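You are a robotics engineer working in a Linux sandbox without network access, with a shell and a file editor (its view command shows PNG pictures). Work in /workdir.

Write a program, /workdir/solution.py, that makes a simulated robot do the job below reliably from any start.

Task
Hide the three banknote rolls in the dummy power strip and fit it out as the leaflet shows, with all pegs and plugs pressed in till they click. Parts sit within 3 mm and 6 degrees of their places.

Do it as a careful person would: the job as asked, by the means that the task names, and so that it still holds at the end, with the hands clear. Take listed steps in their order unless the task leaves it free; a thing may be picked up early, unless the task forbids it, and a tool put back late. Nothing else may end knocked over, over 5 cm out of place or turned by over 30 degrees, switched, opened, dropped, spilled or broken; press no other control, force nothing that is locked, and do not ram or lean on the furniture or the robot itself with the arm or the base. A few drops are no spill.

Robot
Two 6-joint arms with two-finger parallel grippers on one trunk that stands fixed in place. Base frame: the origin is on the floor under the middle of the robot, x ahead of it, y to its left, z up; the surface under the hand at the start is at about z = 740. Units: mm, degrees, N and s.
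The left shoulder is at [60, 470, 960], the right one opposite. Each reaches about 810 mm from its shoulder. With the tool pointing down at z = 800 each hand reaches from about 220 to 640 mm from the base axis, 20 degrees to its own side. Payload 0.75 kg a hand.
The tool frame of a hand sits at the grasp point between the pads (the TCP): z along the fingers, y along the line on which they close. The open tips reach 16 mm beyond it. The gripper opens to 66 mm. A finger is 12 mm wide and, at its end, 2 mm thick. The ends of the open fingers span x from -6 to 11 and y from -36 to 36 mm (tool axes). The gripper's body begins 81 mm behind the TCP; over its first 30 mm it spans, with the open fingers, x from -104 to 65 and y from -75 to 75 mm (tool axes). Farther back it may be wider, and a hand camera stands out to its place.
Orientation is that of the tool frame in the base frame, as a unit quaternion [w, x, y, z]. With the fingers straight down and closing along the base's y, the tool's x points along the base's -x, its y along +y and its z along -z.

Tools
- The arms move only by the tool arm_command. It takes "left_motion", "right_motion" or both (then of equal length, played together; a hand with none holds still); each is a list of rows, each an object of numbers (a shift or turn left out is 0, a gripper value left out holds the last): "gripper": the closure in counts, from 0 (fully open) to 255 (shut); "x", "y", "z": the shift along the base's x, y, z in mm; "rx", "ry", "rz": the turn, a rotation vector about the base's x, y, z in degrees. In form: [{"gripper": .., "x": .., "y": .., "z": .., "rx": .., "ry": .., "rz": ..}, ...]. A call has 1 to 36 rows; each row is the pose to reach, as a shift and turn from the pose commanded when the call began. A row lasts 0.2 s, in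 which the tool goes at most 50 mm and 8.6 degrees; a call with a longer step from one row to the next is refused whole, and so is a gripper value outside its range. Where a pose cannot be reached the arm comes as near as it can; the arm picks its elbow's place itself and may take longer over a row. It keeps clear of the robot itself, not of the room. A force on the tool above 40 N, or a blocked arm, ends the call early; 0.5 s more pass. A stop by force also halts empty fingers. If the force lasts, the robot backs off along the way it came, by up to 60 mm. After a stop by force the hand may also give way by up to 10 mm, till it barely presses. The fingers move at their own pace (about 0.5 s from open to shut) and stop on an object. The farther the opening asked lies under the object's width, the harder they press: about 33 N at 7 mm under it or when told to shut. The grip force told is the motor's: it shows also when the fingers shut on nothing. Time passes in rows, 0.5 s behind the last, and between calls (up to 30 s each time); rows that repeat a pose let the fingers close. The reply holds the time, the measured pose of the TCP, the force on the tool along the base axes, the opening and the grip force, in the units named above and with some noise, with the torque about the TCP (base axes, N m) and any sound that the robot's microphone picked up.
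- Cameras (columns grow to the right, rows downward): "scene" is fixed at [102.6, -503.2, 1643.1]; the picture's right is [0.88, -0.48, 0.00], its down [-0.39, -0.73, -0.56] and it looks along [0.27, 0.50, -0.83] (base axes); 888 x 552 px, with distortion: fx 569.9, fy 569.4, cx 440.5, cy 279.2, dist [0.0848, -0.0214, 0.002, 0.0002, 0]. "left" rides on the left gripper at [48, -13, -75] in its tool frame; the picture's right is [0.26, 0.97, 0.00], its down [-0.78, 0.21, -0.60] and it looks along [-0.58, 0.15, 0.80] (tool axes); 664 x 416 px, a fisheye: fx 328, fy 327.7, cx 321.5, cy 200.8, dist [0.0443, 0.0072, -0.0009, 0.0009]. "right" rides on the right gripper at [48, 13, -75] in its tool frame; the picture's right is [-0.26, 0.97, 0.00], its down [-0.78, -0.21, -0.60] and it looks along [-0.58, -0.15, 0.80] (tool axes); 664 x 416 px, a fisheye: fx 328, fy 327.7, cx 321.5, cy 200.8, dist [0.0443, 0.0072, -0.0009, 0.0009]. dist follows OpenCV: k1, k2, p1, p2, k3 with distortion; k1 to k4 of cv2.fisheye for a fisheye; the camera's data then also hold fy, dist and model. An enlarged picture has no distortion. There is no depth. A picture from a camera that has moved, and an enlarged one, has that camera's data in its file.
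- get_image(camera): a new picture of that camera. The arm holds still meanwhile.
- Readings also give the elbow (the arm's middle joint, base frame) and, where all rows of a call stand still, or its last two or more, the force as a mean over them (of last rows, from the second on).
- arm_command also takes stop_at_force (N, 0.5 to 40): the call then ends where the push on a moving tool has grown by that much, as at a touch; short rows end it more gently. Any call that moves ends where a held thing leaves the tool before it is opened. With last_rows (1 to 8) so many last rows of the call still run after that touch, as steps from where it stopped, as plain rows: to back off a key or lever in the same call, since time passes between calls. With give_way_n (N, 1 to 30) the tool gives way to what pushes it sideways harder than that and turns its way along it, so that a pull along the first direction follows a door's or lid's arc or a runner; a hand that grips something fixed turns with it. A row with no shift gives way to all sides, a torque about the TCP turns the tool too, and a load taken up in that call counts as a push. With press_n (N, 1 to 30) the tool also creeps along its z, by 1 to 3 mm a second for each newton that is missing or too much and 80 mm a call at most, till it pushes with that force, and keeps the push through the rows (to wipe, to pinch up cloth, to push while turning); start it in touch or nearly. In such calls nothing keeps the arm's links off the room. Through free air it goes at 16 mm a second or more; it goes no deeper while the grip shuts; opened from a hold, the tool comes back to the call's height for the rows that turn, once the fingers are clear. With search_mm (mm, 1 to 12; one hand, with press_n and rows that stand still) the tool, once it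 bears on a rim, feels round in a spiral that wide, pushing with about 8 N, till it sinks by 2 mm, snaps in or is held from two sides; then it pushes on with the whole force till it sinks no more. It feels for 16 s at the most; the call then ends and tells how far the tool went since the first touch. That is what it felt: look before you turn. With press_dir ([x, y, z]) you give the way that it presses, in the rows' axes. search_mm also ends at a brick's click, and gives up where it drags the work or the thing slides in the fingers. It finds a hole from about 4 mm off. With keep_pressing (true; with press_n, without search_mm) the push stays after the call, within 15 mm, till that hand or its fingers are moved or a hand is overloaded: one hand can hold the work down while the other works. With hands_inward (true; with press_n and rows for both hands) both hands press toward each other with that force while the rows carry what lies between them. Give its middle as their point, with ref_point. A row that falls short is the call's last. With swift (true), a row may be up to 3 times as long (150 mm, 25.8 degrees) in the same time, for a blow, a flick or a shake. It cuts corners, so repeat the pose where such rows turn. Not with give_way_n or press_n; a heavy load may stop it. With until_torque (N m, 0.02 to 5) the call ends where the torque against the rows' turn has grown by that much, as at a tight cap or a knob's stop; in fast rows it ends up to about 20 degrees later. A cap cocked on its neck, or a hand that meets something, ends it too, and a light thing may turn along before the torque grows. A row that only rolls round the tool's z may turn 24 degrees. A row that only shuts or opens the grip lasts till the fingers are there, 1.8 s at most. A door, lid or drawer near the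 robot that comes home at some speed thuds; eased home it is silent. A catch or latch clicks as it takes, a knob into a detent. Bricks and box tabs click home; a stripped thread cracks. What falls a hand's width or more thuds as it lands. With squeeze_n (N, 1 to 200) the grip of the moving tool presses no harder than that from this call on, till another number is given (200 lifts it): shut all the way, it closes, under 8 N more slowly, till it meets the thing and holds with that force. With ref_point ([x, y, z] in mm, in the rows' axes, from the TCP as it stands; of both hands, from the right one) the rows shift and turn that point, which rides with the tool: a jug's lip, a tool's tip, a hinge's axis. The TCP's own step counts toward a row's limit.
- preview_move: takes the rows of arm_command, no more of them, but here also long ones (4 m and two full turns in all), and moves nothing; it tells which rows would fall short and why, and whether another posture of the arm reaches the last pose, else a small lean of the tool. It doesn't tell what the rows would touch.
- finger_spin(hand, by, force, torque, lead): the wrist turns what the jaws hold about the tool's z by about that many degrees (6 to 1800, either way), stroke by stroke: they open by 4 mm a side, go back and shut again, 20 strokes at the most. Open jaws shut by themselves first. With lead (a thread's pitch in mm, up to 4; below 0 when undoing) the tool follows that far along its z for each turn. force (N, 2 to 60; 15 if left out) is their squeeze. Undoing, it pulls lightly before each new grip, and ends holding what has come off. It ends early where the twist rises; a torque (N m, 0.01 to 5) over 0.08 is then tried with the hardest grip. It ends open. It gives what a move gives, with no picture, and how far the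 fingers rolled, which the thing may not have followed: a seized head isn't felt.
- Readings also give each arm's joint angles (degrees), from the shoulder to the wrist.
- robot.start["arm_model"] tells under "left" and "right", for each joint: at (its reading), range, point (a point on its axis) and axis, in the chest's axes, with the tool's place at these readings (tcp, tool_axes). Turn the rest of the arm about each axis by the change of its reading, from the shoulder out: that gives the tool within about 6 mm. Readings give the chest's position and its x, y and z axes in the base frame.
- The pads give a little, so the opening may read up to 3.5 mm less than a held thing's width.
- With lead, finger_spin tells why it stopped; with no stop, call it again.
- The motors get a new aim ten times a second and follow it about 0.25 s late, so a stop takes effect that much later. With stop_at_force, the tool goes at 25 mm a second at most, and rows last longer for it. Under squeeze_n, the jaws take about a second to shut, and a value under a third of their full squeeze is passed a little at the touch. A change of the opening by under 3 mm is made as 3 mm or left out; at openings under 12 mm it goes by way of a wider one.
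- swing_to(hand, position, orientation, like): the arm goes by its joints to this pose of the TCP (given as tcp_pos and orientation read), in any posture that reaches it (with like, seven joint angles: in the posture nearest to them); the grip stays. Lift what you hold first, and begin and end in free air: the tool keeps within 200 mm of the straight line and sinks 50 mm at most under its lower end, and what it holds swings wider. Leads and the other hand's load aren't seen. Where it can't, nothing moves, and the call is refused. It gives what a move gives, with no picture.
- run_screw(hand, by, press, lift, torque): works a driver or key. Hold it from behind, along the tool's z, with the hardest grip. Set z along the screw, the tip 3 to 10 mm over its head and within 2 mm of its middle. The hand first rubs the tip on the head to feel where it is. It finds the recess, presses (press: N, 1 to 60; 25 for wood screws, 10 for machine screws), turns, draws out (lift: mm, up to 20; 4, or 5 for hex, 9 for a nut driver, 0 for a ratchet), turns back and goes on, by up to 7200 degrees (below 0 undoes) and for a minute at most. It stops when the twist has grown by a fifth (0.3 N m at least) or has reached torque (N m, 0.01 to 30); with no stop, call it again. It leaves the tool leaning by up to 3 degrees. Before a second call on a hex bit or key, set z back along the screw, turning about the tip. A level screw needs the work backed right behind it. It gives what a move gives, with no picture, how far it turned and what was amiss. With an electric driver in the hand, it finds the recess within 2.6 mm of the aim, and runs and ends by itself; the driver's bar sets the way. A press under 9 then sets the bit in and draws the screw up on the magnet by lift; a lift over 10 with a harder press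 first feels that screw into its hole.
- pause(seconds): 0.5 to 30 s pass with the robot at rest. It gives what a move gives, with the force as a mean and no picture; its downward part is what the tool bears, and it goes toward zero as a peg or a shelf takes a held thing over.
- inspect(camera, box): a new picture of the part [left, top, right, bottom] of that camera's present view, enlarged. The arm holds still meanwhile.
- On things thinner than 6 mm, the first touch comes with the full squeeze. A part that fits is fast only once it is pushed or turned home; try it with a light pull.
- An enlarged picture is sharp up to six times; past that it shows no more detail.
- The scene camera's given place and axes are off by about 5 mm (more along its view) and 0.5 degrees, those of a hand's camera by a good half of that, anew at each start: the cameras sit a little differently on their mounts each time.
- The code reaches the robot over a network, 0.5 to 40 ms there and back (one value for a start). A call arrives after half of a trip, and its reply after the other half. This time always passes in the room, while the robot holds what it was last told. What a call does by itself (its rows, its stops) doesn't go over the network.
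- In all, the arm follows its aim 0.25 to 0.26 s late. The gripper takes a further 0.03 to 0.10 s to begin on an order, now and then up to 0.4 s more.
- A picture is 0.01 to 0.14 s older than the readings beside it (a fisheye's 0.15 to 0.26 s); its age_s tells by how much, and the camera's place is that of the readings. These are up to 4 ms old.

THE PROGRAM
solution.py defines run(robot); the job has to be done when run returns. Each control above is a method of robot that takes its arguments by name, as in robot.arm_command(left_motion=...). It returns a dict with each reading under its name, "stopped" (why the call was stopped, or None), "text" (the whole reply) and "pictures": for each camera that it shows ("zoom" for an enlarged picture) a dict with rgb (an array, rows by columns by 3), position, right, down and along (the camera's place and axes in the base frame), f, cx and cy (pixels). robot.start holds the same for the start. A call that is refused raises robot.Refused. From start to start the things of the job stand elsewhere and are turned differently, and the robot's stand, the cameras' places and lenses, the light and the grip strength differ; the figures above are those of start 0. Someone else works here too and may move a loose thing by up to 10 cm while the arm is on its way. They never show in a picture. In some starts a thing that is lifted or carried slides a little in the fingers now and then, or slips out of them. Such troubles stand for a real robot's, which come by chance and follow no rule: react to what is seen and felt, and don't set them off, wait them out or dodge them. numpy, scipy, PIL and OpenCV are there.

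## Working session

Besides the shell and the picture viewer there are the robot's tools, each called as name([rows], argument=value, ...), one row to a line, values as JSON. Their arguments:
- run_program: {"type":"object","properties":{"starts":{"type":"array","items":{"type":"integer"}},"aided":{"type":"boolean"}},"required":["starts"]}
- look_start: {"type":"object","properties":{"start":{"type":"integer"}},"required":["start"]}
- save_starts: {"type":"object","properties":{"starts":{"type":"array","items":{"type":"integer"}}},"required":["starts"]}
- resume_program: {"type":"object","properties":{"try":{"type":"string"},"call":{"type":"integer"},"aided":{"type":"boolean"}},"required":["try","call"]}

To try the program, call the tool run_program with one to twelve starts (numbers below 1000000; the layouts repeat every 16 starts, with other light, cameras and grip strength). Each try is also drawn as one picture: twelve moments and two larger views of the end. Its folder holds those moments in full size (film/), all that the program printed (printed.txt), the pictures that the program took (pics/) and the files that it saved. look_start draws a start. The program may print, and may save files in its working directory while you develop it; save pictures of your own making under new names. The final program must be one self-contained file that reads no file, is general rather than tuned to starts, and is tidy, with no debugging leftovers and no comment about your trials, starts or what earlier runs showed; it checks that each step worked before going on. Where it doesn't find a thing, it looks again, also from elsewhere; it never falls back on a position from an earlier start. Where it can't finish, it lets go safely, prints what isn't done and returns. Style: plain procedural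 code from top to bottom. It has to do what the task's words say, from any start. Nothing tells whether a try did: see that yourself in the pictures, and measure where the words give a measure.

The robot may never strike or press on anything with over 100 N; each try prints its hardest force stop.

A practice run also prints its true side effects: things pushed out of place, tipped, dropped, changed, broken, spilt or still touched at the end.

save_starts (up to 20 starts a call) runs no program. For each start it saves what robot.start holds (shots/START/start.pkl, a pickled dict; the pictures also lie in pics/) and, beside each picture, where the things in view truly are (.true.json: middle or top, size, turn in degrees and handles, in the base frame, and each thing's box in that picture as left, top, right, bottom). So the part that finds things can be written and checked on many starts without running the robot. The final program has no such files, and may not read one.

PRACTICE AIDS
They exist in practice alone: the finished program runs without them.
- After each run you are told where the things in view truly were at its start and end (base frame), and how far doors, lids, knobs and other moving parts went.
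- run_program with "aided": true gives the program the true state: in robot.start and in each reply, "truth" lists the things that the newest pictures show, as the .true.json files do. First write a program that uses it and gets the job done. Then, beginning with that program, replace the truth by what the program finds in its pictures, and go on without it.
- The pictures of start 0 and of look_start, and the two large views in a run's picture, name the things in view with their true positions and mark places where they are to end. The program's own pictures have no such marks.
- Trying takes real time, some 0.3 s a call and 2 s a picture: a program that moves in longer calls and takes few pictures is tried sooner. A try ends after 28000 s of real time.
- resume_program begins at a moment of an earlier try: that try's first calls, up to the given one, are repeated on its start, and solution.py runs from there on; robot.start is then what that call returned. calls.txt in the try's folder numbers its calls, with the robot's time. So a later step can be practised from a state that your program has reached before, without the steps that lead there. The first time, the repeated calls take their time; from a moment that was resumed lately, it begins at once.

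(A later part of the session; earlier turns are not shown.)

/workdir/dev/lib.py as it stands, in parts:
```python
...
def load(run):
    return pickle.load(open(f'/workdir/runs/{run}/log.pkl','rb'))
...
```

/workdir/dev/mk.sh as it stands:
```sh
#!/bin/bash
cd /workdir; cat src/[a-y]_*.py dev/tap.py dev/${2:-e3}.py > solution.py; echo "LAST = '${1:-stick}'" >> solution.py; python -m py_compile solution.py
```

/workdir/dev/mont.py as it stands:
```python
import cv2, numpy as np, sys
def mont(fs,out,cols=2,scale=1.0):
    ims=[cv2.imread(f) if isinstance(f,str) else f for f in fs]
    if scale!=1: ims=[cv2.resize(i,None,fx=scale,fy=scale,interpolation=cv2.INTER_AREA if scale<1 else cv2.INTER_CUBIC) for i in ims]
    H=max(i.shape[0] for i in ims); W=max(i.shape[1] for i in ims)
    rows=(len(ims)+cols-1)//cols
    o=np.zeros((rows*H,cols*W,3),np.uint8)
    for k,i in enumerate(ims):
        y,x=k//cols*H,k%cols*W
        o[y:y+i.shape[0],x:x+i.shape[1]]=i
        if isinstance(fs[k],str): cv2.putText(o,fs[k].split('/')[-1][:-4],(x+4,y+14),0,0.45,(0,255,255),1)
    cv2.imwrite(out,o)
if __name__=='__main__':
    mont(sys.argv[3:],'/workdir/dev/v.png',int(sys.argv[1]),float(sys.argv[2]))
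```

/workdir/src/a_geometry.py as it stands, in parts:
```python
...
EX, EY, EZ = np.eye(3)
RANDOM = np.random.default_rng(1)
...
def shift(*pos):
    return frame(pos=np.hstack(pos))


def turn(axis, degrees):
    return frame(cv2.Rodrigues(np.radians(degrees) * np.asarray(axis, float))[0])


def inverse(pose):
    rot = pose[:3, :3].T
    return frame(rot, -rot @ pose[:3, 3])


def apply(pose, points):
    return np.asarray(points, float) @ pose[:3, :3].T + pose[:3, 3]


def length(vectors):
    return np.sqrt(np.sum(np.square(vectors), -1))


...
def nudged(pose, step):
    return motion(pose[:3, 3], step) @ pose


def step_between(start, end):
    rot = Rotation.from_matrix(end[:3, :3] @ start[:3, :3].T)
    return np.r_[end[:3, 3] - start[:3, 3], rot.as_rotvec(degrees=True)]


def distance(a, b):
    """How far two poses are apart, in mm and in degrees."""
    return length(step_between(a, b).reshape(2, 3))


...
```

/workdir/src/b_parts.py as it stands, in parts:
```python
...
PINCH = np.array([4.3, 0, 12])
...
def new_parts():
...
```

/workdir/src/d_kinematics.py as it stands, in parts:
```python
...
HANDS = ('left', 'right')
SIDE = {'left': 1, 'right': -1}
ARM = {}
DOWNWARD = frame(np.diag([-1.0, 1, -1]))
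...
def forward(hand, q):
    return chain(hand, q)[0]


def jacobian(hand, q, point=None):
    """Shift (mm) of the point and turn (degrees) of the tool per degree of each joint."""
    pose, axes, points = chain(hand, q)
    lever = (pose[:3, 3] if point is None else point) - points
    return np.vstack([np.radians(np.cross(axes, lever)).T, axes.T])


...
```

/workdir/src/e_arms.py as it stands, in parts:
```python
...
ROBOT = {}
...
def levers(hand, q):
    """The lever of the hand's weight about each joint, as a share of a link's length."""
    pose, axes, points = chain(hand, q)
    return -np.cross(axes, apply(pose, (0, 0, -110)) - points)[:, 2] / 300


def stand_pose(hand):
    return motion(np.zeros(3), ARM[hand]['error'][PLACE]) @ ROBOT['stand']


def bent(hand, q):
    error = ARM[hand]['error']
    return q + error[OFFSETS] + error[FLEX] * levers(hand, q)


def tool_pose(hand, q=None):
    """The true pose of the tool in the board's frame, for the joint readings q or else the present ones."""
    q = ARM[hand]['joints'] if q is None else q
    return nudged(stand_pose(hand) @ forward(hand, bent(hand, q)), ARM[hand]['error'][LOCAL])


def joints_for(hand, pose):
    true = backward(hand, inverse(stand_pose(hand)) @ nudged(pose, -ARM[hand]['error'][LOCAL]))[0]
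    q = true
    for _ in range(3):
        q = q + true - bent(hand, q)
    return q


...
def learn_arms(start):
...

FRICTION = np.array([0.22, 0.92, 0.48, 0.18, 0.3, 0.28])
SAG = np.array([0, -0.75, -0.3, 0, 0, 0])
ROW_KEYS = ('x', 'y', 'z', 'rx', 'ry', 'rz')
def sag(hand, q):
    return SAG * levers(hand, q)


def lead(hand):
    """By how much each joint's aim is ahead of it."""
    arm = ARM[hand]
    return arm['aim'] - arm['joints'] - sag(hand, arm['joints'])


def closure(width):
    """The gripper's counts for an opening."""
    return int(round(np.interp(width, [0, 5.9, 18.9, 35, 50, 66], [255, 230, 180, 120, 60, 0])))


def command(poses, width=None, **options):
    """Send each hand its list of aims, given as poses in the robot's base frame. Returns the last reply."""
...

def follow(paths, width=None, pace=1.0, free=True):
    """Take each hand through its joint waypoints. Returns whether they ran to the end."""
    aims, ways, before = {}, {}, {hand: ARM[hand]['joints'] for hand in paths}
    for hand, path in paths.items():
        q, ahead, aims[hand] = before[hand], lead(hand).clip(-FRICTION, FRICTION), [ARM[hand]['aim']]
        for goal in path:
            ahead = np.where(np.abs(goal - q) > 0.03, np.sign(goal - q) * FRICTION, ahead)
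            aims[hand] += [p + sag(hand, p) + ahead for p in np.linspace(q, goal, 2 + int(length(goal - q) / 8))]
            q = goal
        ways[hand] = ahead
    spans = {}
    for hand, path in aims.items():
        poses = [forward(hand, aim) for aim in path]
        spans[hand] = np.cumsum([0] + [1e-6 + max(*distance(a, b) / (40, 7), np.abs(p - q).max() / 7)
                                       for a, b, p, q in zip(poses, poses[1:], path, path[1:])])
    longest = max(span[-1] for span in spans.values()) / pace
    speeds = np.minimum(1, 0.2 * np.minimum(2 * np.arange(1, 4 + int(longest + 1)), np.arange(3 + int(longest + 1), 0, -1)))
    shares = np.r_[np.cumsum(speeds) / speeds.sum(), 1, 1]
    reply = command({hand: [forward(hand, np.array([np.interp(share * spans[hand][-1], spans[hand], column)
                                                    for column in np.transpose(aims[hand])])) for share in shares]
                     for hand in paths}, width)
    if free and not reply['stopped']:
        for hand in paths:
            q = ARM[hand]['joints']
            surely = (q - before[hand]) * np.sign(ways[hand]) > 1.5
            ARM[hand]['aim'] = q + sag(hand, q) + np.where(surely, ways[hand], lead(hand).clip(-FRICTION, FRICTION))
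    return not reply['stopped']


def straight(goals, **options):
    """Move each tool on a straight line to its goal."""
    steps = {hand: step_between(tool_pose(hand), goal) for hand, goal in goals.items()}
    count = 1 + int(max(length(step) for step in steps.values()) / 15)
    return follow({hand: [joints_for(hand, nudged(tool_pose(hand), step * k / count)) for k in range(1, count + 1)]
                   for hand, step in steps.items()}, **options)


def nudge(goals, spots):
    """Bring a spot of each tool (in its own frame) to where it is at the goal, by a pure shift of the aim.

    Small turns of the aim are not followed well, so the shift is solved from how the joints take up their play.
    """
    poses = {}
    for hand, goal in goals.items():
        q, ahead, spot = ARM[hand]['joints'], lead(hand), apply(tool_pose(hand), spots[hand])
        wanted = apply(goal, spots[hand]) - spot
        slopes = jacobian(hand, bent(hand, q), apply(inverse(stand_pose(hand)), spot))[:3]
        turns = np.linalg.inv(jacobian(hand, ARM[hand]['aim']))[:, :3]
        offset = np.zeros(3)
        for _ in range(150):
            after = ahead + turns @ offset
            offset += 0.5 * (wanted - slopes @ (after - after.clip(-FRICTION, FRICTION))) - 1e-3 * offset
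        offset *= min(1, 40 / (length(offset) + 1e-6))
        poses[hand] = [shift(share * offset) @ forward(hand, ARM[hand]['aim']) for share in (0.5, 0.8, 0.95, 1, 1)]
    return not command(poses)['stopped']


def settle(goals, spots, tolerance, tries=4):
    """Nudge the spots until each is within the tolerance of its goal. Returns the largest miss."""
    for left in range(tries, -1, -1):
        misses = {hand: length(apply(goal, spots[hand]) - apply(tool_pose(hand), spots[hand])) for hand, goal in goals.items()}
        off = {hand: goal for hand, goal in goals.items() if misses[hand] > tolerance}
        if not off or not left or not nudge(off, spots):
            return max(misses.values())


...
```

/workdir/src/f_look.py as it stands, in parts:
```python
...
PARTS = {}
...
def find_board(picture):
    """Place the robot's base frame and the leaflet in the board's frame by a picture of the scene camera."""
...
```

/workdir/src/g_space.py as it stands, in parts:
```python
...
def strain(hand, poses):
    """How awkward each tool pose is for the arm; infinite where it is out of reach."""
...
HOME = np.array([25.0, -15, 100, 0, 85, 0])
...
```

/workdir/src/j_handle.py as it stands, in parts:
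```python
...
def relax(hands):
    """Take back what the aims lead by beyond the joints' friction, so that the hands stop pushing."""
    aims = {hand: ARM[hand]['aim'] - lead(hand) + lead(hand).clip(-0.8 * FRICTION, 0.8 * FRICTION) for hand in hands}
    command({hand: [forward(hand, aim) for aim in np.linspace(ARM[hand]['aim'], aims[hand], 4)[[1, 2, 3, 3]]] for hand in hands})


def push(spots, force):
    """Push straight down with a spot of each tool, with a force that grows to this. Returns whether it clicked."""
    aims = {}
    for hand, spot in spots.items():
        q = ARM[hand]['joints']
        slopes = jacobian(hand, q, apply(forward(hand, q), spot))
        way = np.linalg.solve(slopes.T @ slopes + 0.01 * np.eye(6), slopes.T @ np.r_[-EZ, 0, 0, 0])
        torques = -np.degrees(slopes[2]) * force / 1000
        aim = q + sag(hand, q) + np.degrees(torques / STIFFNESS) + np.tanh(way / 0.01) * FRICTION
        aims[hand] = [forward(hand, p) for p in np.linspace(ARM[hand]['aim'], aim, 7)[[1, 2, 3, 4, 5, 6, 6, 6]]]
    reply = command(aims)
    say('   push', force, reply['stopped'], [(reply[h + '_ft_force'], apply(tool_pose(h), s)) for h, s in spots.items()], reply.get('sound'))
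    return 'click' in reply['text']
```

```bash
cd /workdir/dev && export OMP_NUM_THREADS=1 OPENBLAS_NUM_THREADS=1 && cat > sysid2.py <<'EOF'
from lib import *
from scipy.optimize import least_squares
rows=[]
for run in ('013_start1','013_start3'):
  D=load(run); ARM.update(D['arm']); L=D['log']
  for h in HANDS:
    for seg in range(4):
        X=L[seg*76:seg*76+36]; Q=np.array([x['q'][h] for x in X]); A=np.array([x['aims'][h][-1] for x in X]); F=np.array([x['reply'][h+'_ft_force'] for x in X])
        def sim(p):
            c,w=p[:6],p[6:12]; q=Q[0]+p[12:18]; out=[q]
            for a in A[1:]:
                e=a-q-sag(h,q)-c; q=q+e-e.clip(-w,w); q=q+p[18:24]*e.clip(-w,w); out.append(q)
            return np.array(out)
        def res(p): return np.r_[(sim(p)-Q).ravel()/.04,(p[6:12]-FRICTION)/.3,p[:6]/.5,p[18:]/.2]
        p=least_squares(res,np.r_[np.zeros(6),FRICTION*.8,np.zeros(12)]).x
        R=sim(p)-Q; J=jacobian(h,Q[0])
        print(h[0],Q[0].round(0),'c',p[:6],'w',p[6:12],'creep',p[18:],'rms',R.std(0),'xyz',(R@J[:3].T).std(0),'F%.0f'%np.abs(F).max())
EOF
python sysid2.py
```

```text
l [ 6. 27. 94. 20. 72. 50.] c [-0.06  0.21 -0.17 -0.02  0.01  0.41] w [0.19 0.75 0.49 0.16 0.31 0.3 ] creep [0.15 0.   0.18 0.11 0.25 0.35] rms [0.03 0.04 0.06 0.02 0.06 0.05] xyz [0.29 0.24 0.34] F14
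l [ 54.  45.  60. -15.  81. 114.] c [ 0.09 -0.33 -0.23 -0.05 -0.31  0.05] w [0.18 1.25 0.54 0.15 0.27 0.22] creep [0.15 0.02 0.2  0.01 0.08 0.15] rms [0.04 0.1  0.16 0.02 0.09 0.05] xyz [0.48 0.45 1.19] F20
l [  8.  12. 117.  21.  36. -54.] c [-0.16  0.09 -0.06  0.08 -0.04 -0.26] w [0.13 0.94 0.46 0.09 0.3  0.13] creep [0.12 0.   0.12 0.09 0.31 0.  ] rms [0.05 0.06 0.07 0.05 0.07 0.08] xyz [0.4  0.33 0.4 ] F14
l [ 31.  38.  74.  24.  64. -87.] c [ 0.08 -0.24 -0.29  0.08 -0.04 -0.11] w [0.24 1.41 0.67 0.13 0.35 0.18] creep [0.24 0.04 0.24 0.06 0.18 0.04] rms [0.04 0.04 0.13 0.04 0.07 0.08] xyz [0.46 0.38 0.65] F18
r [  50.   50.   53.  -22.   64. -118.] c [ 0.14 -0.05 -0.73 -0.16 -0.23 -0.06] w [0.19 1.45 0.46 0.14 0.26 0.27] creep [ 0.22  0.03 -0.14  0.04  0.03  0.14] rms [0.04 0.1  0.18 0.02 0.19 0.05] xyz [0.48 0.5  0.87] F21
r [ 27.  30.  86.  -4.  67. -51.] c [ 0.14 -0.28  0.19 -0.05 -0.16  0.02] w [0.15 1.21 0.32 0.11 0.28 0.23] creep [ 0.12  0.05 -0.24 -0.04  0.09  0.16] rms [0.04 0.05 0.12 0.02 0.06 0.05] xyz [0.63 0.43 0.49] F16
r [52. 56. 39. -1. 75.  2.] c [ 0.2  -0.42 -0.17 -0.03  0.    0.44] w [0.16 1.5  0.41 0.14 0.18 0.2 ] creep [0.06 0.06 0.23 0.12 0.04 0.03] rms [0.02 0.11 0.24 0.03 0.14 0.04] xyz [0.29 0.41 1.21] F27
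r [ 26.  42.  65.  -4.  81. 156.] c [ 0.08 -0.2  -0.2  -0.05 -0.14  0.13] w [0.19 1.46 0.67 0.09 0.25 0.17] creep [ 0.11  0.05  0.31  0.08  0.01 -0.06] rms [0.05 0.09 0.14 0.02 0.09 0.04] xyz [0.5  0.45 0.87] F22
l [ 25.  22. 101.  -4.  60. -45.] c [-0.34  0.01 -0.27 -0.08  0.29 -0.66] w [0.18 0.96 0.49 0.32 0.22 0.13] creep [ 0.19  0.01  0.12 -0.04 -0.08 -0.08] rms [0.03 0.06 0.08 0.03 0.08 0.04] xyz [0.4  0.29 0.57] F14
l [42. 52. 47. -0. 81. 75.] c [ 0.03 -0.24 -0.75  0.03  0.38  0.13] w [0.16 1.35 0.48 0.17 0.22 0.17] creep [ 0.09  0.    0.01 -0.    0.01  0.12] rms [0.03 0.13 0.25 0.02 0.13 0.03] xyz [0.61 0.44 1.51] F24
l [16. 42. 66. -9. 73. 98.] c [-0.   -0.19  0.01 -0.04 -0.13  0.23] w [0.21 1.28 0.5  0.2  0.27 0.15] creep [ 0.14  0.05  0.1   0.06  0.09 -0.14] rms [0.04 0.05 0.12 0.02 0.06 0.05] xyz [0.47 0.36 0.63] F22
l [ 46.  56.  40.   6.  73. -31.] c [ 0.17 -0.24 -0.37  0.24 -0.56 -0.07] w [0.17 1.44 0.3  0.14 0.18 0.17] creep [ 0.02  0.07 -0.04  0.03  0.12  0.12] rms [0.03 0.09 0.2  0.02 0.12 0.06] xyz [0.44 0.45 1.33] F26
r [  45.   58.   36.   -4.   84. -110.] c [ 0.06 -0.15 -0.45 -0.04 -0.35 -0.18] w [0.18 1.13 0.88 0.22 0.18 0.22] creep [ 0.09 -0.11  0.49 -0.02 -0.26  0.18] rms [0.02 0.17 0.32 0.02 0.17 0.04] xyz [0.43 0.42 1.21] F25
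r [ 16.  23. 100.   5.  63.  35.] c [-0.04 -0.07 -0.02  0.   -0.09  0.11] w [0.19 1.1  0.59 0.19 0.3  0.27] creep [0.16 0.05 0.18 0.   0.08 0.2 ] rms [0.04 0.06 0.08 0.02 0.05 0.04] xyz [0.39 0.36 0.46] F16
r [46. 49. 52.  2. 80. 61.] c [ 0.19 -0.38 -0.09 -0.    0.02  0.18] w [0.14 1.32 0.56 0.18 0.3  0.18] creep [-0.03  0.02  0.15  0.    0.08 -0.02] rms [0.02 0.06 0.16 0.02 0.11 0.04] xyz [0.34 0.35 0.77] F23
r [12. 43. 64.  9. 72. 95.] c [-0.12 -0.52  0.16 -0.03 -0.05  0.14] w [0.18 1.28 0.5  0.21 0.27 0.2 ] creep [ 0.08  0.03  0.05 -0.02 -0.    0.05] rms [0.04 0.06 0.11 0.02 0.08 0.04] xyz [0.34 0.38 0.62] F24
```

```bash
cd /workdir/dev && export OMP_NUM_THREADS=1 OPENBLAS_NUM_THREADS=1 && cat > sysid3.py <<'EOF'
from lib import *
K=np.array([43,265,227,78,37,10.4])
def tau(h,x):
    r=x['reply']; J=jacobian(h,x['q'][h]); return np.degrees(J[:3]).T@r[h+'_ft_force']/1000+J[3:].T@r[h+'_moment']
for run,h,seg in (('013_start1','left',0),('013_start3','left',1),('013_start3','right',0)):
    D=load(run); ARM.update(D['arm']); L=D['log']
    X=L[seg*76:seg*76+76]; Q=np.array([x['q'][h] for x in X]); A=np.array([x['aims'][h][-1] for x in X]); T=np.degrees(np.array([tau(h,x) for x in X])/K)
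    E=A-Q
    print(run,h,Q[0])
    for j in range(6):
        p=np.polyfit(E[:36,j],T[:36,j],1); print('  joint',j+1,'slope',p,'rms',(np.polyval(p,E[:36,j])-T[:36,j]).std().round(3), 'J rms',(np.polyval(p,E[36:,j])-T[36:,j]).std().round(3))
    if seg==1:
      for k in range(0,24): print(X[k]['kind'][0],'dA',(A[k]-A[k-1])[[1,2,4]] if k else '','dq',(Q[k]-Q[k-1])[[1,2,4]] if k else '','E',E[k][[1,2,4]],'T',T[k][[1,2,4]])
EOF
python sysid3.py
```

```text
013_start1 left [ 5.95 27.03 93.7  19.94 72.5  50.19]
  joint 1 slope [-1.02 -0.04] rms 0.711 J rms 0.821
  joint 2 slope [-0.17 -0.14] rms 0.241 J rms 0.227
  joint 3 slope [-1.81 -0.72] rms 0.177 J rms 0.382
  joint 4 slope [-0.98 -0.04] rms 0.25 J rms 0.209
  joint 5 slope [1.13 0.25] rms 1.949 J rms 2.417
  joint 6 slope [-1.16  0.48] rms 0.162 J rms 0.245
013_start3 left [42.4  51.53 47.34 -0.02 81.01 74.81]
  joint 1 slope [-2.02  0.08] rms 0.366 J rms 0.453
  joint 2 slope [0.31 0.51] rms 0.494 J rms 0.571
  joint 3 slope [-2.3  -2.29] rms 0.683 J rms 1.006
  joint 4 slope [ 0.97 -0.16] rms 0.088 J rms 0.164
  joint 5 slope [17.6  -6.11] rms 4.472 J rms 6.627
  joint 6 slope [-1.16  0.19] rms 0.116 J rms 0.179
s dA  dq  E [-0.5  -0.75 -0.24] T [0.36 1.32 7.33]
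T dA [-0.97  0.33  0.64] dq [0.07 0.05 0.09] E [-1.54 -0.46  0.31] T [-0.57 -1.02 -4.29]
T dA [-0.17  1.57 -1.41] dq [ 0.04  1.59 -1.13] E [-1.75 -0.48  0.03] T [-0.63 -1.25 -5.17]
T dA [ 0.42 -1.01  0.6 ] dq [-0.07 -0.23  0.17] E [-1.27 -1.26  0.46] T [0.75 1.27 4.83]
T dA [ 0.09 -1.09  0.99] dq [-0.06 -1.16  1.03] E [-1.12 -1.18  0.42] T [0.66 1.28 5.3 ]
T dA [ 0.19 -0.4   0.21] dq [ 0.05 -0.28  0.14] E [-0.98 -1.31  0.49] T [0.68 1.4  6.07]
T dA [ 2.33 -4.42  2.09] dq [ 1.56 -4.13  1.96] E [-0.21 -1.59  0.63] T [0.75 1.72 8.35]
T dA [ 2.51 -4.05  1.55] dq [ 2.62 -4.2   1.59] E [-0.32 -1.45  0.59] T [0.71 1.61 8.26]
T dA [-0.93  1.51 -0.58] dq [ 0.13  0.78 -0.18] E [-1.38 -0.72  0.19] T [-0.71 -1.06 -4.26]
T dA [-0.59  1.28 -0.69] dq [ 0.09  1.33 -0.71] E [-2.06 -0.77  0.21] T [-0.57 -1.38 -6.96]
H dA [0. 0. 0.] dq [-0.05  0.1  -0.06] E [-2.01 -0.87  0.27] T [-0.44 -1.18 -6.09]
T dA [-0.01 -0.03  0.04] dq [-0.02  0.01 -0.01] E [-2.   -0.9   0.32] T [ 0.1  -0.18 -1.63]
T dA [ 0.29 -1.46  1.17] dq [-0.14 -1.11  0.96] E [-1.57 -1.26  0.53] T [0.8  1.17 4.56]
T dA [-0.26  0.9  -0.64] dq [ 0.08  0.53 -0.35] E [-1.91 -0.89  0.24] T [-0.55 -1.31 -6.63]
T dA [-0.48  1.06 -0.59] dq [ 0.05  1.08 -0.6 ] E [-2.44 -0.91  0.26] T [-0.54 -1.52 -8.01]
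T dA [-1.87  3.52 -1.65] dq [-1.43  3.38 -1.65] E [-2.88 -0.77  0.26] T [-0.53 -1.82 -9.6 ]
T dA [ 0.44 -0.38 -0.06] dq [-0.09 -0.07 -0.11] E [-2.34 -1.08  0.31] T [0.93 0.93 2.25]
H dA [0. 0. 0.] dq [-0.06 -0.01 -0.01] E [-2.27 -1.07  0.32] T [0.71 0.73 1.83]
T dA [-1.28  3.14 -1.86] dq [-0.3   2.11 -1.42] E [-3.25 -0.04 -0.12] T [-0.43 -1.68 -8.87]
H dA [ 0.  0. -0.] dq [-0.08  0.09 -0.02] E [-3.17 -0.13 -0.1 ] T [-0.36 -1.51 -8.06]
H dA [ 0.  0. -0.] dq [-0.04  0.08 -0.08] E [-3.13 -0.21 -0.03] T [-0.43 -1.7  -8.92]
T dA [-0.73  1.14 -0.41] dq [-0.66  1.11 -0.43] E [-3.2  -0.18 -0.01] T [-0.51 -1.8  -9.1 ]
T dA [ 0.23 -0.38  0.15] dq [-0.11  0.29 -0.2 ] E [-2.87 -0.85  0.34] T [-0.47 -1.7  -8.6 ]
T dA [-1.62  3.15 -1.53] dq [-1.34  2.53 -1.2 ] E [-3.15 -0.22  0.  ] T [-0.28 -1.62 -8.53]
013_start3 right [  44.53   57.77   35.71   -4.15   84.43 -110.3 ]
  joint 1 slope [-3.15  0.1 ] rms 0.671 J rms 0.595
  joint 2 slope [0.34 0.73] rms 0.511 J rms 0.707
  joint 3 slope [-1.78 -1.3 ] rms 1.034 J rms 1.258
  joint 4 slope [0.55 0.09] rms 0.087 J rms 0.147
  joint 5 slope [12.38  4.29] rms 6.336 J rms 6.498
  joint 6 slope [-0.86 -0.22] rms 0.113 J rms 0.178
```

```bash
cd /workdir/dev && export OMP_NUM_THREADS=1 OPENBLAS_NUM_THREADS=1 && cat > sysid4.py <<'EOF'
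from lib import *
SEG=[]
for run in ('013_start1','013_start3'):
  D=load(run); ARM.update(D['arm']); L=D['log']
  for h in HANDS:
    for seg in range(4):
        X=L[seg*76:seg*76+76]; SEG.append((h,np.array([x['q'][h] for x in X]),[[forward(h,a) for a in x['aims'][h]] for x in X],X[0]['aims'][h][0],[x['kind'] for x in X],np.array([x['aims'][h][-1] for x in X])))
def metric(As,segs):
    dev={k:[[] for _ in range(6)] for k in 'TJS'}
    for (h,Q,P,a0,kinds,_),A in zip(segs,As):
        E=A-Q; dq=np.diff(Q,axis=0,prepend=Q[:1]); kinds=np.array(kinds)
        for j in range(6):
            for s in(1,-1):
                m=dq[:,j]*s>.2
                if m.sum()>3:
                    d=E[:,j]-np.median(E[m,j])
                    for k in 'TJS': dev[k][j]+=list(d[m&(kinds==k)])
    return {k:np.array([np.sqrt(np.mean(np.square(x))) if x else 0 for x in v]) for k,v in dev.items()}
def ik(seg,tp,tr,lam,w,maxit,sub=1):
    h,Q,P,q,_,_=seg; out=[]; prev=P[0][0]; S=np.r_[[1e-3]*3,[np.radians(w)]*3]
    F=forward(h,q); J=np.degrees(jacobian(h,q)*S[:,None])
    for rows in P:
        J=np.degrees(jacobian(h,q)*S[:,None]); G=np.degrees(J.T@np.linalg.inv(J@J.T+lam**2*np.eye(6)))
        for p in rows:
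          for t in ([p] if sub==1 else [nudged(prev,step_between(prev,p)/2),p]):
            for it in range(maxit):
                e=step_between(F,t)
                if length(e[:3])<tp and length(e[3:])<tr: break
                q=q+G@(e*S); F=forward(h,q)
          prev=p
        out.append(q)
    return np.array(out)
if __name__=='__main__':
    print('ideal',metric([s[5] for s in SEG],SEG))
    segs=SEG[::2]; print('ideal',metric([s[5] for s in segs],segs))
    for par in eval(sys.argv[1]):
        print(par,metric([ik(s,*par) for s in segs],segs),flush=True)
EOF
python sysid4.py "[(tp,tr,lam,w,30) for tp,tr in((.5,.3),(1,.57),(.3,.57),(2,1)) for lam,w in((.01,1),(.05,1),(.05,.3),(.1,.3))]"
```

```text
ideal {'T': array([0.06, 0.32, 0.28, 0.29, 0.18, 0.13]), 'J': array([0.08, 0.23, 0.3 , 0.11, 0.27, 0.18]), 'S': array([0.09, 0.17, 0.46, 0.1 , 0.38, 0.22])}
ideal {'T': array([0.05, 0.2 , 0.31, 0.3 , 0.2 , 0.14]), 'J': array([0.08, 0.28, 0.33, 0.12, 0.28, 0.2 ]), 'S': array([0.11, 0.19, 0.56, 0.11, 0.43, 0.23])}
(0.5, 0.3, 0.01, 1, 30) {'T': array([0.04, 0.17, 0.29, 0.29, 0.19, 0.13]), 'J': array([0.08, 0.28, 0.3 , 0.12, 0.27, 0.2 ]), 'S': array([0.1 , 0.21, 0.53, 0.11, 0.41, 0.23])}
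(0.5, 0.3, 0.05, 1, 30) {'T': array([0.05, 0.17, 0.28, 0.28, 0.2 , 0.13]), 'J': array([0.08, 0.28, 0.28, 0.12, 0.25, 0.2 ]), 'S': array([0.1 , 0.2 , 0.48, 0.11, 0.39, 0.23])}
(0.5, 0.3, 0.05, 0.3, 30) {'T': array([0.05, 0.16, 0.26, 0.27, 0.18, 0.12]), 'J': array([0.08, 0.29, 0.27, 0.12, 0.25, 0.2 ]), 'S': array([0.1 , 0.21, 0.47, 0.11, 0.37, 0.23])}
(0.5, 0.3, 0.1, 0.3, 30) {'T': array([0.05, 0.17, 0.26, 0.24, 0.18, 0.11]), 'J': array([0.08, 0.3 , 0.26, 0.12, 0.27, 0.2 ]), 'S': array([0.1 , 0.2 , 0.36, 0.11, 0.33, 0.24])}
(1, 0.57, 0.01, 1, 30) {'T': array([0.05, 0.19, 0.31, 0.29, 0.21, 0.14]), 'J': array([0.08, 0.28, 0.3 , 0.12, 0.27, 0.19]), 'S': array([0.1 , 0.22, 0.53, 0.11, 0.41, 0.22])}
(1, 0.57, 0.05, 1, 30) {'T': array([0.05, 0.14, 0.25, 0.29, 0.19, 0.13]), 'J': array([0.08, 0.28, 0.27, 0.12, 0.25, 0.19]), 'S': array([0.1 , 0.26, 0.45, 0.11, 0.37, 0.22])}
(1, 0.57, 0.05, 0.3, 30) {'T': array([0.05, 0.16, 0.28, 0.28, 0.2 , 0.12]), 'J': array([0.08, 0.3 , 0.27, 0.12, 0.27, 0.2 ]), 'S': array([0.1 , 0.28, 0.45, 0.11, 0.36, 0.23])}
(1, 0.57, 0.1, 0.3, 30) {'T': array([0.05, 0.2 , 0.33, 0.21, 0.22, 0.12]), 'J': array([0.08, 0.34, 0.31, 0.12, 0.31, 0.19]), 'S': array([0.09, 0.26, 0.35, 0.12, 0.33, 0.21])}
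(0.3, 0.57, 0.01, 1, 30) {'T': array([0.05, 0.18, 0.3 , 0.29, 0.2 , 0.14]), 'J': array([0.08, 0.27, 0.32, 0.12, 0.27, 0.2 ]), 'S': array([0.1 , 0.2 , 0.54, 0.11, 0.42, 0.22])}
(0.3, 0.57, 0.05, 1, 30) {'T': array([0.05, 0.17, 0.29, 0.29, 0.2 , 0.13]), 'J': array([0.08, 0.28, 0.3 , 0.12, 0.27, 0.2 ]), 'S': array([0.11, 0.21, 0.52, 0.11, 0.4 , 0.23])}
(0.3, 0.57, 0.05, 0.3, 30) {'T': array([0.05, 0.16, 0.28, 0.28, 0.19, 0.13]), 'J': array([0.08, 0.29, 0.28, 0.12, 0.26, 0.2 ]), 'S': array([0.11, 0.21, 0.5 , 0.11, 0.39, 0.23])}
(0.3, 0.57, 0.1, 0.3, 30) {'T': array([0.05, 0.18, 0.27, 0.27, 0.18, 0.12]), 'J': array([0.08, 0.29, 0.27, 0.12, 0.26, 0.2 ]), 'S': array([0.1 , 0.2 , 0.42, 0.11, 0.36, 0.23])}
(2, 1, 0.01, 1, 30) {'T': array([0.07, 0.26, 0.36, 0.28, 0.23, 0.15]), 'J': array([0.09, 0.27, 0.29, 0.12, 0.25, 0.2 ]), 'S': array([0.08, 0.25, 0.52, 0.11, 0.37, 0.21])}
(2, 1, 0.05, 1, 30) {'T': array([0.07, 0.19, 0.38, 0.26, 0.22, 0.14]), 'J': array([0.08, 0.32, 0.25, 0.12, 0.25, 0.2 ]), 'S': array([0.07, 0.34, 0.4 , 0.11, 0.34, 0.21])}
(2, 1, 0.05, 0.3, 30) {'T': array([0.08, 0.26, 0.46, 0.24, 0.29, 0.14]), 'J': array([0.08, 0.32, 0.26, 0.12, 0.25, 0.2 ]), 'S': array([0.07, 0.36, 0.39, 0.11, 0.31, 0.21])}
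(2, 1, 0.1, 0.3, 30) {'T': array([0.08, 0.31, 0.73, 0.17, 0.43, 0.2 ]), 'J': array([0.08, 0.34, 0.4 , 0.12, 0.35, 0.17]), 'S': array([0.08, 0.33, 0.31, 0.13, 0.31, 0.17])}
```

```bash
cd /workdir/dev && export OMP_NUM_THREADS=1 OPENBLAS_NUM_THREADS=1 && cat > sysid5.py <<'EOF'
from sysid4 import *
W,H=330,150; im=np.full((6*H,4*W,3),255,np.uint8)
for c,si in enumerate((0,2,9,13)):
    h,Q,P,a0,kinds,A=SEG[si]; E=A-Q; dq=np.diff(Q,axis=0,prepend=Q[:1])
    for j in range(6):
        m=np.median(E[:,j]); sc=(100,30,50,100,70,80)[j]; cv2.rectangle(im,(c*W,j*H),(c*W+W,j*H+H),(0,0,0)); cv2.line(im,(c*W+35*4+8,j*H),(c*W+35*4+8,j*H+H),(200,200,200)); cv2.line(im,(c*W+60*4+8,j*H),(c*W+60*4+8,j*H+H),(200,200,200))
        cv2.putText(im,'q%d=%.0f +-%.2f'%(j+1,Q[0,j],H/2/sc),(c*W+4,j*H+12),0,.4,(0,0,0))
        for k in range(76):
            col=(0,0,255) if dq[k,j]>.15 else (255,0,0) if dq[k,j]<-.15 else (190,190,190)
            cv2.circle(im,(c*W+8+4*k,int(np.clip(j*H+H/2-(E[k,j]-m)*sc,j*H,j*H+H))),2,col,-1)
cv2.imwrite('v.png',im)
EOF
python sysid5.py
```

```text
(no output)
```

View /workdir/dev/v.png

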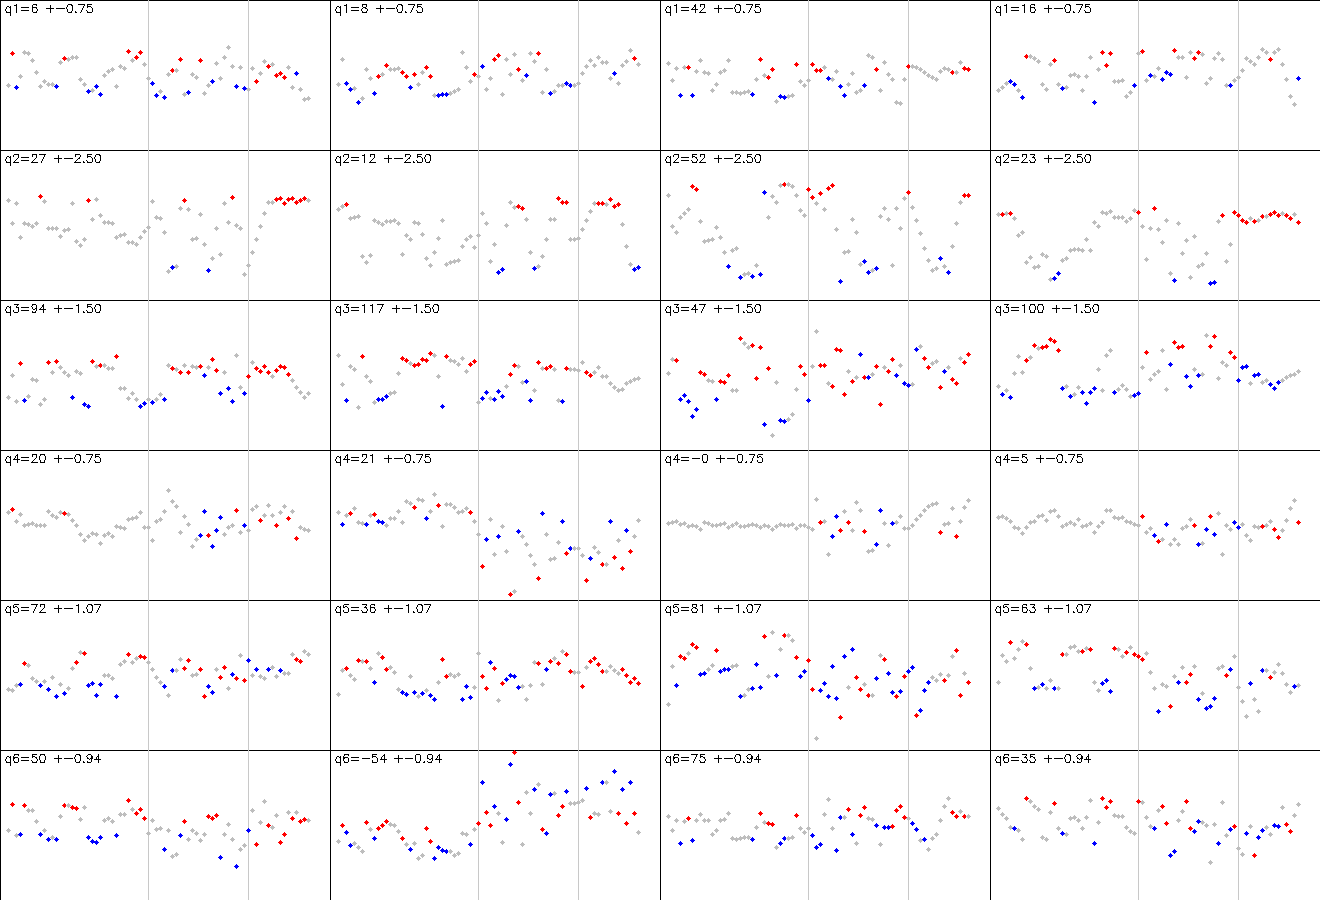

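```bash
cd /workdir/dev && export OMP_NUM_THREADS=1 OPENBLAS_NUM_THREADS=1 && cat > sysid6.py <<'EOF'
from sysid4 import *
segs=[(h,Q[:36],P[:36],a0,k[:36],A[:36]) for h,Q,P,a0,k,A in SEG]
np.set_printoptions(precision=3)
print('ideal',metric([s[5] for s in segs],segs)['T'])
for par in eval(sys.argv[1]):
    print(par,metric([ik(s,*par) for s in segs],segs)['T'],flush=True)
EOF
python sysid6.py "[(tp,1,lam,w,30,sub) for sub in (1,2) for tp in(.3,.5,1,1.5) for lam,w in((.003,1),(.03,.3),(.06,.3))]"; python sysid6.py "[(0,0,lam,w,it,sub) for sub in (1,) for it in(1,) for lam,w in((.05,1),(.1,1),(.2,1),(.1,.3))]"
```

```text
ideal [0.046 0.395 0.218 0.034 0.132 0.055]
(0.3, 1, 0.003, 1, 30, 1) [0.048 0.394 0.215 0.038 0.133 0.055]
(0.3, 1, 0.03, 0.3, 30, 1) [0.048 0.384 0.216 0.041 0.132 0.055]
(0.3, 1, 0.06, 0.3, 30, 1) [0.047 0.365 0.203 0.04  0.127 0.054]
(0.5, 1, 0.003, 1, 30, 1) [0.044 0.38  0.209 0.04  0.129 0.056]
(0.5, 1, 0.03, 0.3, 30, 1) [0.045 0.368 0.206 0.041 0.127 0.056]
(0.5, 1, 0.06, 0.3, 30, 1) [0.046 0.359 0.209 0.047 0.131 0.059]
(1, 1, 0.003, 1, 30, 1) [0.052 0.363 0.238 0.058 0.145 0.067]
(1, 1, 0.03, 0.3, 30, 1) [0.052 0.344 0.227 0.058 0.146 0.066]
(1, 1, 0.06, 0.3, 30, 1) [0.048 0.312 0.227 0.051 0.144 0.06 ]
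(1.5, 1, 0.003, 1, 30, 1) [0.072 0.375 0.272 0.033 0.167 0.083]
(1.5, 1, 0.03, 0.3, 30, 1) [0.069 0.345 0.263 0.033 0.164 0.077]
(1.5, 1, 0.06, 0.3, 30, 1) [0.067 0.295 0.333 0.041 0.202 0.075]
(0.3, 1, 0.003, 1, 30, 2) [0.048 0.389 0.21  0.038 0.13  0.055]
(0.3, 1, 0.03, 0.3, 30, 2) [0.048 0.384 0.214 0.038 0.131 0.054]
(0.3, 1, 0.06, 0.3, 30, 2) [0.046 0.375 0.205 0.042 0.127 0.054]
(0.5, 1, 0.003, 1, 30, 2) [0.044 0.378 0.207 0.039 0.129 0.056]
(0.5, 1, 0.03, 0.3, 30, 2) [0.044 0.369 0.202 0.039 0.128 0.055]
(0.5, 1, 0.06, 0.3, 30, 2) [0.045 0.353 0.204 0.043 0.13  0.054]
(1, 1, 0.003, 1, 30, 2) [0.052 0.362 0.233 0.056 0.141 0.063]
(1, 1, 0.03, 0.3, 30, 2) [0.052 0.343 0.216 0.057 0.135 0.063]
(1, 1, 0.06, 0.3, 30, 2) [0.052 0.323 0.232 0.053 0.144 0.064]
(1.5, 1, 0.003, 1, 30, 2) [0.071 0.373 0.259 0.036 0.156 0.084]
(1.5, 1, 0.03, 0.3, 30, 2) [0.068 0.353 0.27  0.035 0.167 0.076]
(1.5, 1, 0.06, 0.3, 30, 2) [0.064 0.302 0.304 0.044 0.179 0.078]
ideal [0.046 0.395 0.218 0.034 0.132 0.055]
(0, 0, 0.05, 1, 1, 1) [0.046 0.381 0.211 0.034 0.131 0.055]
(0, 0, 0.1, 1, 1, 1) [0.046 0.37  0.37  0.035 0.207 0.056]
(0, 0, 0.2, 1, 1, 1) [0.045 0.513 0.883 0.042 0.451 0.072]
(0, 0, 0.1, 0.3, 1, 1) [0.045 0.374 0.467 0.047 0.286 0.058]
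```

```bash
cd /workdir/dev && export OMP_NUM_THREADS=1 OPENBLAS_NUM_THREADS=1 && cat > sysid7.py <<'EOF'
from sysid4 import *
from scipy.optimize import minimize
segs=[(h,Q[:36],A[:36],jacobian(h,Q[0]),np.abs(levers(h,Q[0])),np.array([sag(h,q) for q in Q[:36]])) for h,Q,P,a0,k,A in SEG]
def errs(p,gain=None):
    w0,w1,creep,gain,thr=p[:6],p[6:12],p[12:18],p[18],p[19]; out=[]
    for h,Q,A,J,lev,S in segs:
        w=w0+w1*lev; c=np.zeros(6); R=[]
        for k in range(1,36):
            e=A[k]-Q[k-1]-S[k]-c; pred=e-e.clip(-w,w)+creep*e.clip(-w,w); dq=Q[k]-Q[k-1]
            if k>5: R.append(dq-pred)
            E=A[k]-Q[k]-S[k]-c
            m=np.clip((np.abs(dq)-creep*w)/thr,0,1)
            c=c+gain*(m*(E-np.sign(dq)*w*(1-creep))+(1-m)*(E-E.clip(-w,w)))
        out.append(np.array(R)@J[:3].T)
    return np.array(out)
p=np.r_[.18,.3,.3,.15,.27,.2, 0,.7,.2,0,0,0, .12,.03,.12,.05,.1,.1, .7,.15]
f=lambda p: np.mean(np.sqrt(np.sum(errs(p)**2*[1,1,.3],-1)))
print([s[4].round(1) for s in segs[:6]])
print(f(p),errs(p).std((0,1)))
r=minimize(f,p,method='Powell',options=dict(maxfev=2500)); p=r.x
print(f(p),errs(p).std((0,1)),np.median(np.abs(errs(p)),(0,1))); print(p[:6],p[6:12],p[12:18],p[18:])
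EOF
time python sysid7.py
```

```text
[array([0. , 1.4, 0.8, 0.1, 0.1, 0. ]), array([0. , 1.8, 0.9, 0.1, 0. , 0. ]), array([0. , 1.3, 0.8, 0. , 0.1, 0. ]), array([0. , 1.7, 1. , 0.1, 0. , 0. ]), array([0. , 1.9, 1. , 0.1, 0.1, 0. ]), array([0. , 1.6, 0.9, 0. , 0. , 0. ])]
0.7550293911681439 [0.48 0.48 1.53]
0.6176122742289074 [0.42 0.43 0.91] [0.23 0.22 0.37]
[ 0.17  0.17  0.4   0.16  0.29 23.61] [ 0.    0.63  0.15 -0.37  1.63  0.  ] [0.08 0.02 0.18 0.04 0.3  1.1 ] [0.52 0.45]
real	0m30.084s
user	0m29.914s
sys	0m0.044s
```

```bash
cd /workdir && python - <<'EOF'
p='/workdir/src/e_arms.py'; s=open(p).read()
s=s.replace('''FRICTION = np.array([0.22, 0.92, 0.48, 0.18, 0.3, 0.28])
''','''FRICTION = np.array([0.18, 0.17, 0.38, 0.15, 0.27, 0.21])
LOAD_FRICTION = np.array([0, 0.63, 0.13, 0, 0, 0])
CREEP = np.array([0.1, 0.02, 0.15, 0.04, 0.12, 0.1])
''')
s=s.replace('''def lead(hand):''','''def play(hand, q=None):
    """By how much each joint's aim may differ from it before it moves."""
    return FRICTION + LOAD_FRICTION * np.abs(levers(hand, ARM[hand]['joints'] if q is None else q))


def lead(hand):''')
s=s.replace('''def closure(width):''','''def idle_lead(hand):
    return lead(hand).clip(-play(hand), play(hand))


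def learn_lead(hand, before, gain):
    """After a move in free air, the joints that turned are at the end of their play and the others within it."""
    turned = ARM[hand]['joints'] - before
    surely = np.clip((np.abs(turned) - CREEP * play(hand)) / 0.3, 0, 1)
    ARM[hand]['aim'] = ARM[hand]['aim'] + gain * (surely * np.sign(turned) * play(hand) * (1 - CREEP)
                                                  + (1 - surely) * idle_lead(hand) - lead(hand))


def closure(width):''')
a=s.index("def follow("); b=s.index("def straight(")
s=s[:a]+'''def follow(paths, width=None, pace=1.0):
    """Take each hand through its joint waypoints. Returns whether they ran to the end."""
    aims, before = {}, {}
    for hand, path in paths.items():
        q, ahead, aims[hand] = ARM[hand]['joints'], lead(hand).clip(-play(hand), play(hand)) / play(hand), [ARM[hand]['aim']]
        for goal in path:
            ahead = np.where(np.abs(goal - q) > 0.03, np.sign(goal - q), ahead)
            aims[hand] += [p + sag(hand, p) + ahead * play(hand, p) for p in np.linspace(q, goal, 2 + int(length(goal - q) / 8))]
            q = goal
        before[hand] = np.where((q - ARM[hand]['joints']) * ahead > 1.5, ahead, 0)
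    spans = {}
    for hand, path in aims.items():
        poses = [forward(hand, aim) for aim in path]
        spans[hand] = np.cumsum([0] + [1e-6 + max(*distance(a, b) / (40, 7), np.abs(p - q).max() / 7)
                                       for a, b, p, q in zip(poses, poses[1:], path, path[1:])])
    longest = max(span[-1] for span in spans.values()) / pace
    speeds = np.minimum(1, 0.2 * np.minimum(2 * np.arange(1, 4 + int(longest + 1)), np.arange(3 + int(longest + 1), 0, -1)))
    shares = np.r_[np.cumsum(speeds) / speeds.sum(), 1, 1]
    reply = command({hand: [forward(hand, np.array([np.interp(share * spans[hand][-1], spans[hand], column)
                                                    for column in np.transpose(aims[hand])])) for share in shares]
                     for hand in paths}, width)
    for hand in () if reply['stopped'] else paths:
        learn_lead(hand, ARM[hand]['joints'] - before[hand], 1)
    return not reply['stopped']


'''+s[b:]
a=s.index("def nudge("); b=s.index("def settle(")
s=s[:a]+'''def nudge(goals, spots, free=True):
    """Bring a spot of each tool (in its own frame) to where it is at the goal, by a pure shift of the aim.

    Small turns of the aim are not followed well, so the shift is solved from how the joints take up their play.
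    """
    poses, before = {}, {hand: ARM[hand]['joints'] for hand in goals}
    for hand, goal in goals.items():
        q, ahead, spot, slack = before[hand], lead(hand), apply(tool_pose(hand), spots[hand]), play(hand)
        wanted = apply(goal, spots[hand]) - spot
        slopes = jacobian(hand, bent(hand, q), apply(inverse(stand_pose(hand)), spot))[:3]
        turns = np.linalg.inv(jacobian(hand, ARM[hand]['aim']))[:, :3]
        offsets = np.zeros((1, 3))
        for scatter in (4 + length(wanted) / 2) * 0.62 ** np.arange(12):
            offsets = np.vstack([offsets, offsets[RANDOM.integers(len(offsets), size=400)] + scatter * RANDOM.normal(size=(400, 3))])
            after = ahead + offsets @ turns.T
            moves = after - (1 - CREEP) * after.clip(-slack, slack)
            costs = length((moves @ slopes.T - wanted) * (1, 1, 0.5)) ** 2 + 0.15 * length(moves * length(slopes.T)) + 0.002 * length(offsets) ** 2 / (1 + length(wanted))
            offsets = offsets[np.argsort(costs)[:10]]
        poses[hand] = [shift(share * offsets[0]) @ forward(hand, ARM[hand]['aim']) for share in SHARES[0]]
    stopped = command(poses)['stopped']
    for hand in goals if free and not stopped else ():
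        learn_lead(hand, before[hand], 0.6)
    return not stopped


SHARES = [(0.5, 1, 1, 1)]


'''+s[b:]
open(p,'w').write(s)
p='/workdir/src/j_handle.py'; s=open(p).read()
s=s.replace("lead(hand).clip(-0.8 * FRICTION, 0.8 * FRICTION)","0.8 * idle_lead(hand)").replace("np.tanh(way / 0.01) * FRICTION","np.tanh(way / 0.01) * play(hand)")
open(p,'w').write(s)
EOF
cat > dev/e5.py <<'EOF'


def run(robot):
    ROBOT['api'] = robot; PARTS.update(new_parts()); learn_arms(robot.start)
    find_board(robot.start['pictures']['scene'])
    LOG = []; rng = np.random.default_rng(int(os.getcwd().split('start')[-1]))
    for k in range(8):
        goals = {}
        for h in HANDS:
            while True:
                T = shift(rng.uniform(-30, 0), 0, 150) @ turn(EZ, rng.uniform(0, 360)) @ turn(EY, rng.uniform(-40, 40)) @ DOWNWARD
                T[1, 3] = SIDE[h] * (rng.uniform(0, 100) if k % 2 == (h == 'left') else rng.uniform(300, 350))
                if strain(h, T[None])[0] < 1.2: break
            goals[h] = T
        follow({h: [HOME] for h in HANDS}); follow({h: [joints_for(h, shift(0, 0, 40) @ goals[h])] for h in HANDS})
        for mode, sh in enumerate([(0.5, 0.8, 0.95, 1, 1), (1, 1, 1, 1), (0.5, 1, 1, 1), (1, 1, 1, 1, 1, 1, 1, 1)]):
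            SHARES[0] = sh
            straight({h: shift(0, 0, 30) @ goals[h] for h in HANDS}); straight({h: shift(0, 0, 12) @ goals[h] for h in HANDS}, pace=.5)
            spots = {h: apply(inverse(goals[h]), apply(goals[h], PINCH) - 20 * EZ) for h in HANDS}
            for i, gap in enumerate((12, 9, 6, 4, 2.5, 1.5, 1.5, 1.5, 1.5, 0, -2)):
                if i in (0, 2, 4): off = np.r_[rng.normal(size=2) * .25, 0]
                G = {h: shift(off + gap * EZ) @ goals[h] for h in HANDS}
                if i: nudge(G, spots)
                LOG += [dict(mode=mode, i=i, k=k, h=h, q=ARM[h]['joints'], err=apply(tool_pose(h), spots[h]) - apply(G[h], spots[h]), rot=step_between(G[h], tool_pose(h))[3:]) for h in HANDS]
    pickle.dump(LOG, open('log.pkl', 'wb'))
EOF
dev/mk.sh stick e5
cat > dev/a5.py <<'EOF'
from lib import *
L=sum((pickle.load(open(f,'rb')) for f in glob.glob('/workdir/runs/%s_*/log.pkl'%sys.argv[1])),[])
for m in sorted({x['mode'] for x in L}):
    n=max(x['i'] for x in L)+1
    E=np.array([[x['err'] for x in L if x['mode']==m and x['i']==i] for i in range(n)]); R=np.array([[x['rot'] for x in L if x['mode']==m and x['i']==i] for i in range(n)])
    print(m,'lat med',np.median(length(E[...,:2]),1),'\n  90%',np.percentile(length(E[...,:2]),90,1),'\n  z mean',E[...,2].mean(1),'\n  z sd',E[...,2].std(1),'\n  rot',R[[0,-1]].std(1).ravel())
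EOF
```

```text
(no output)
```

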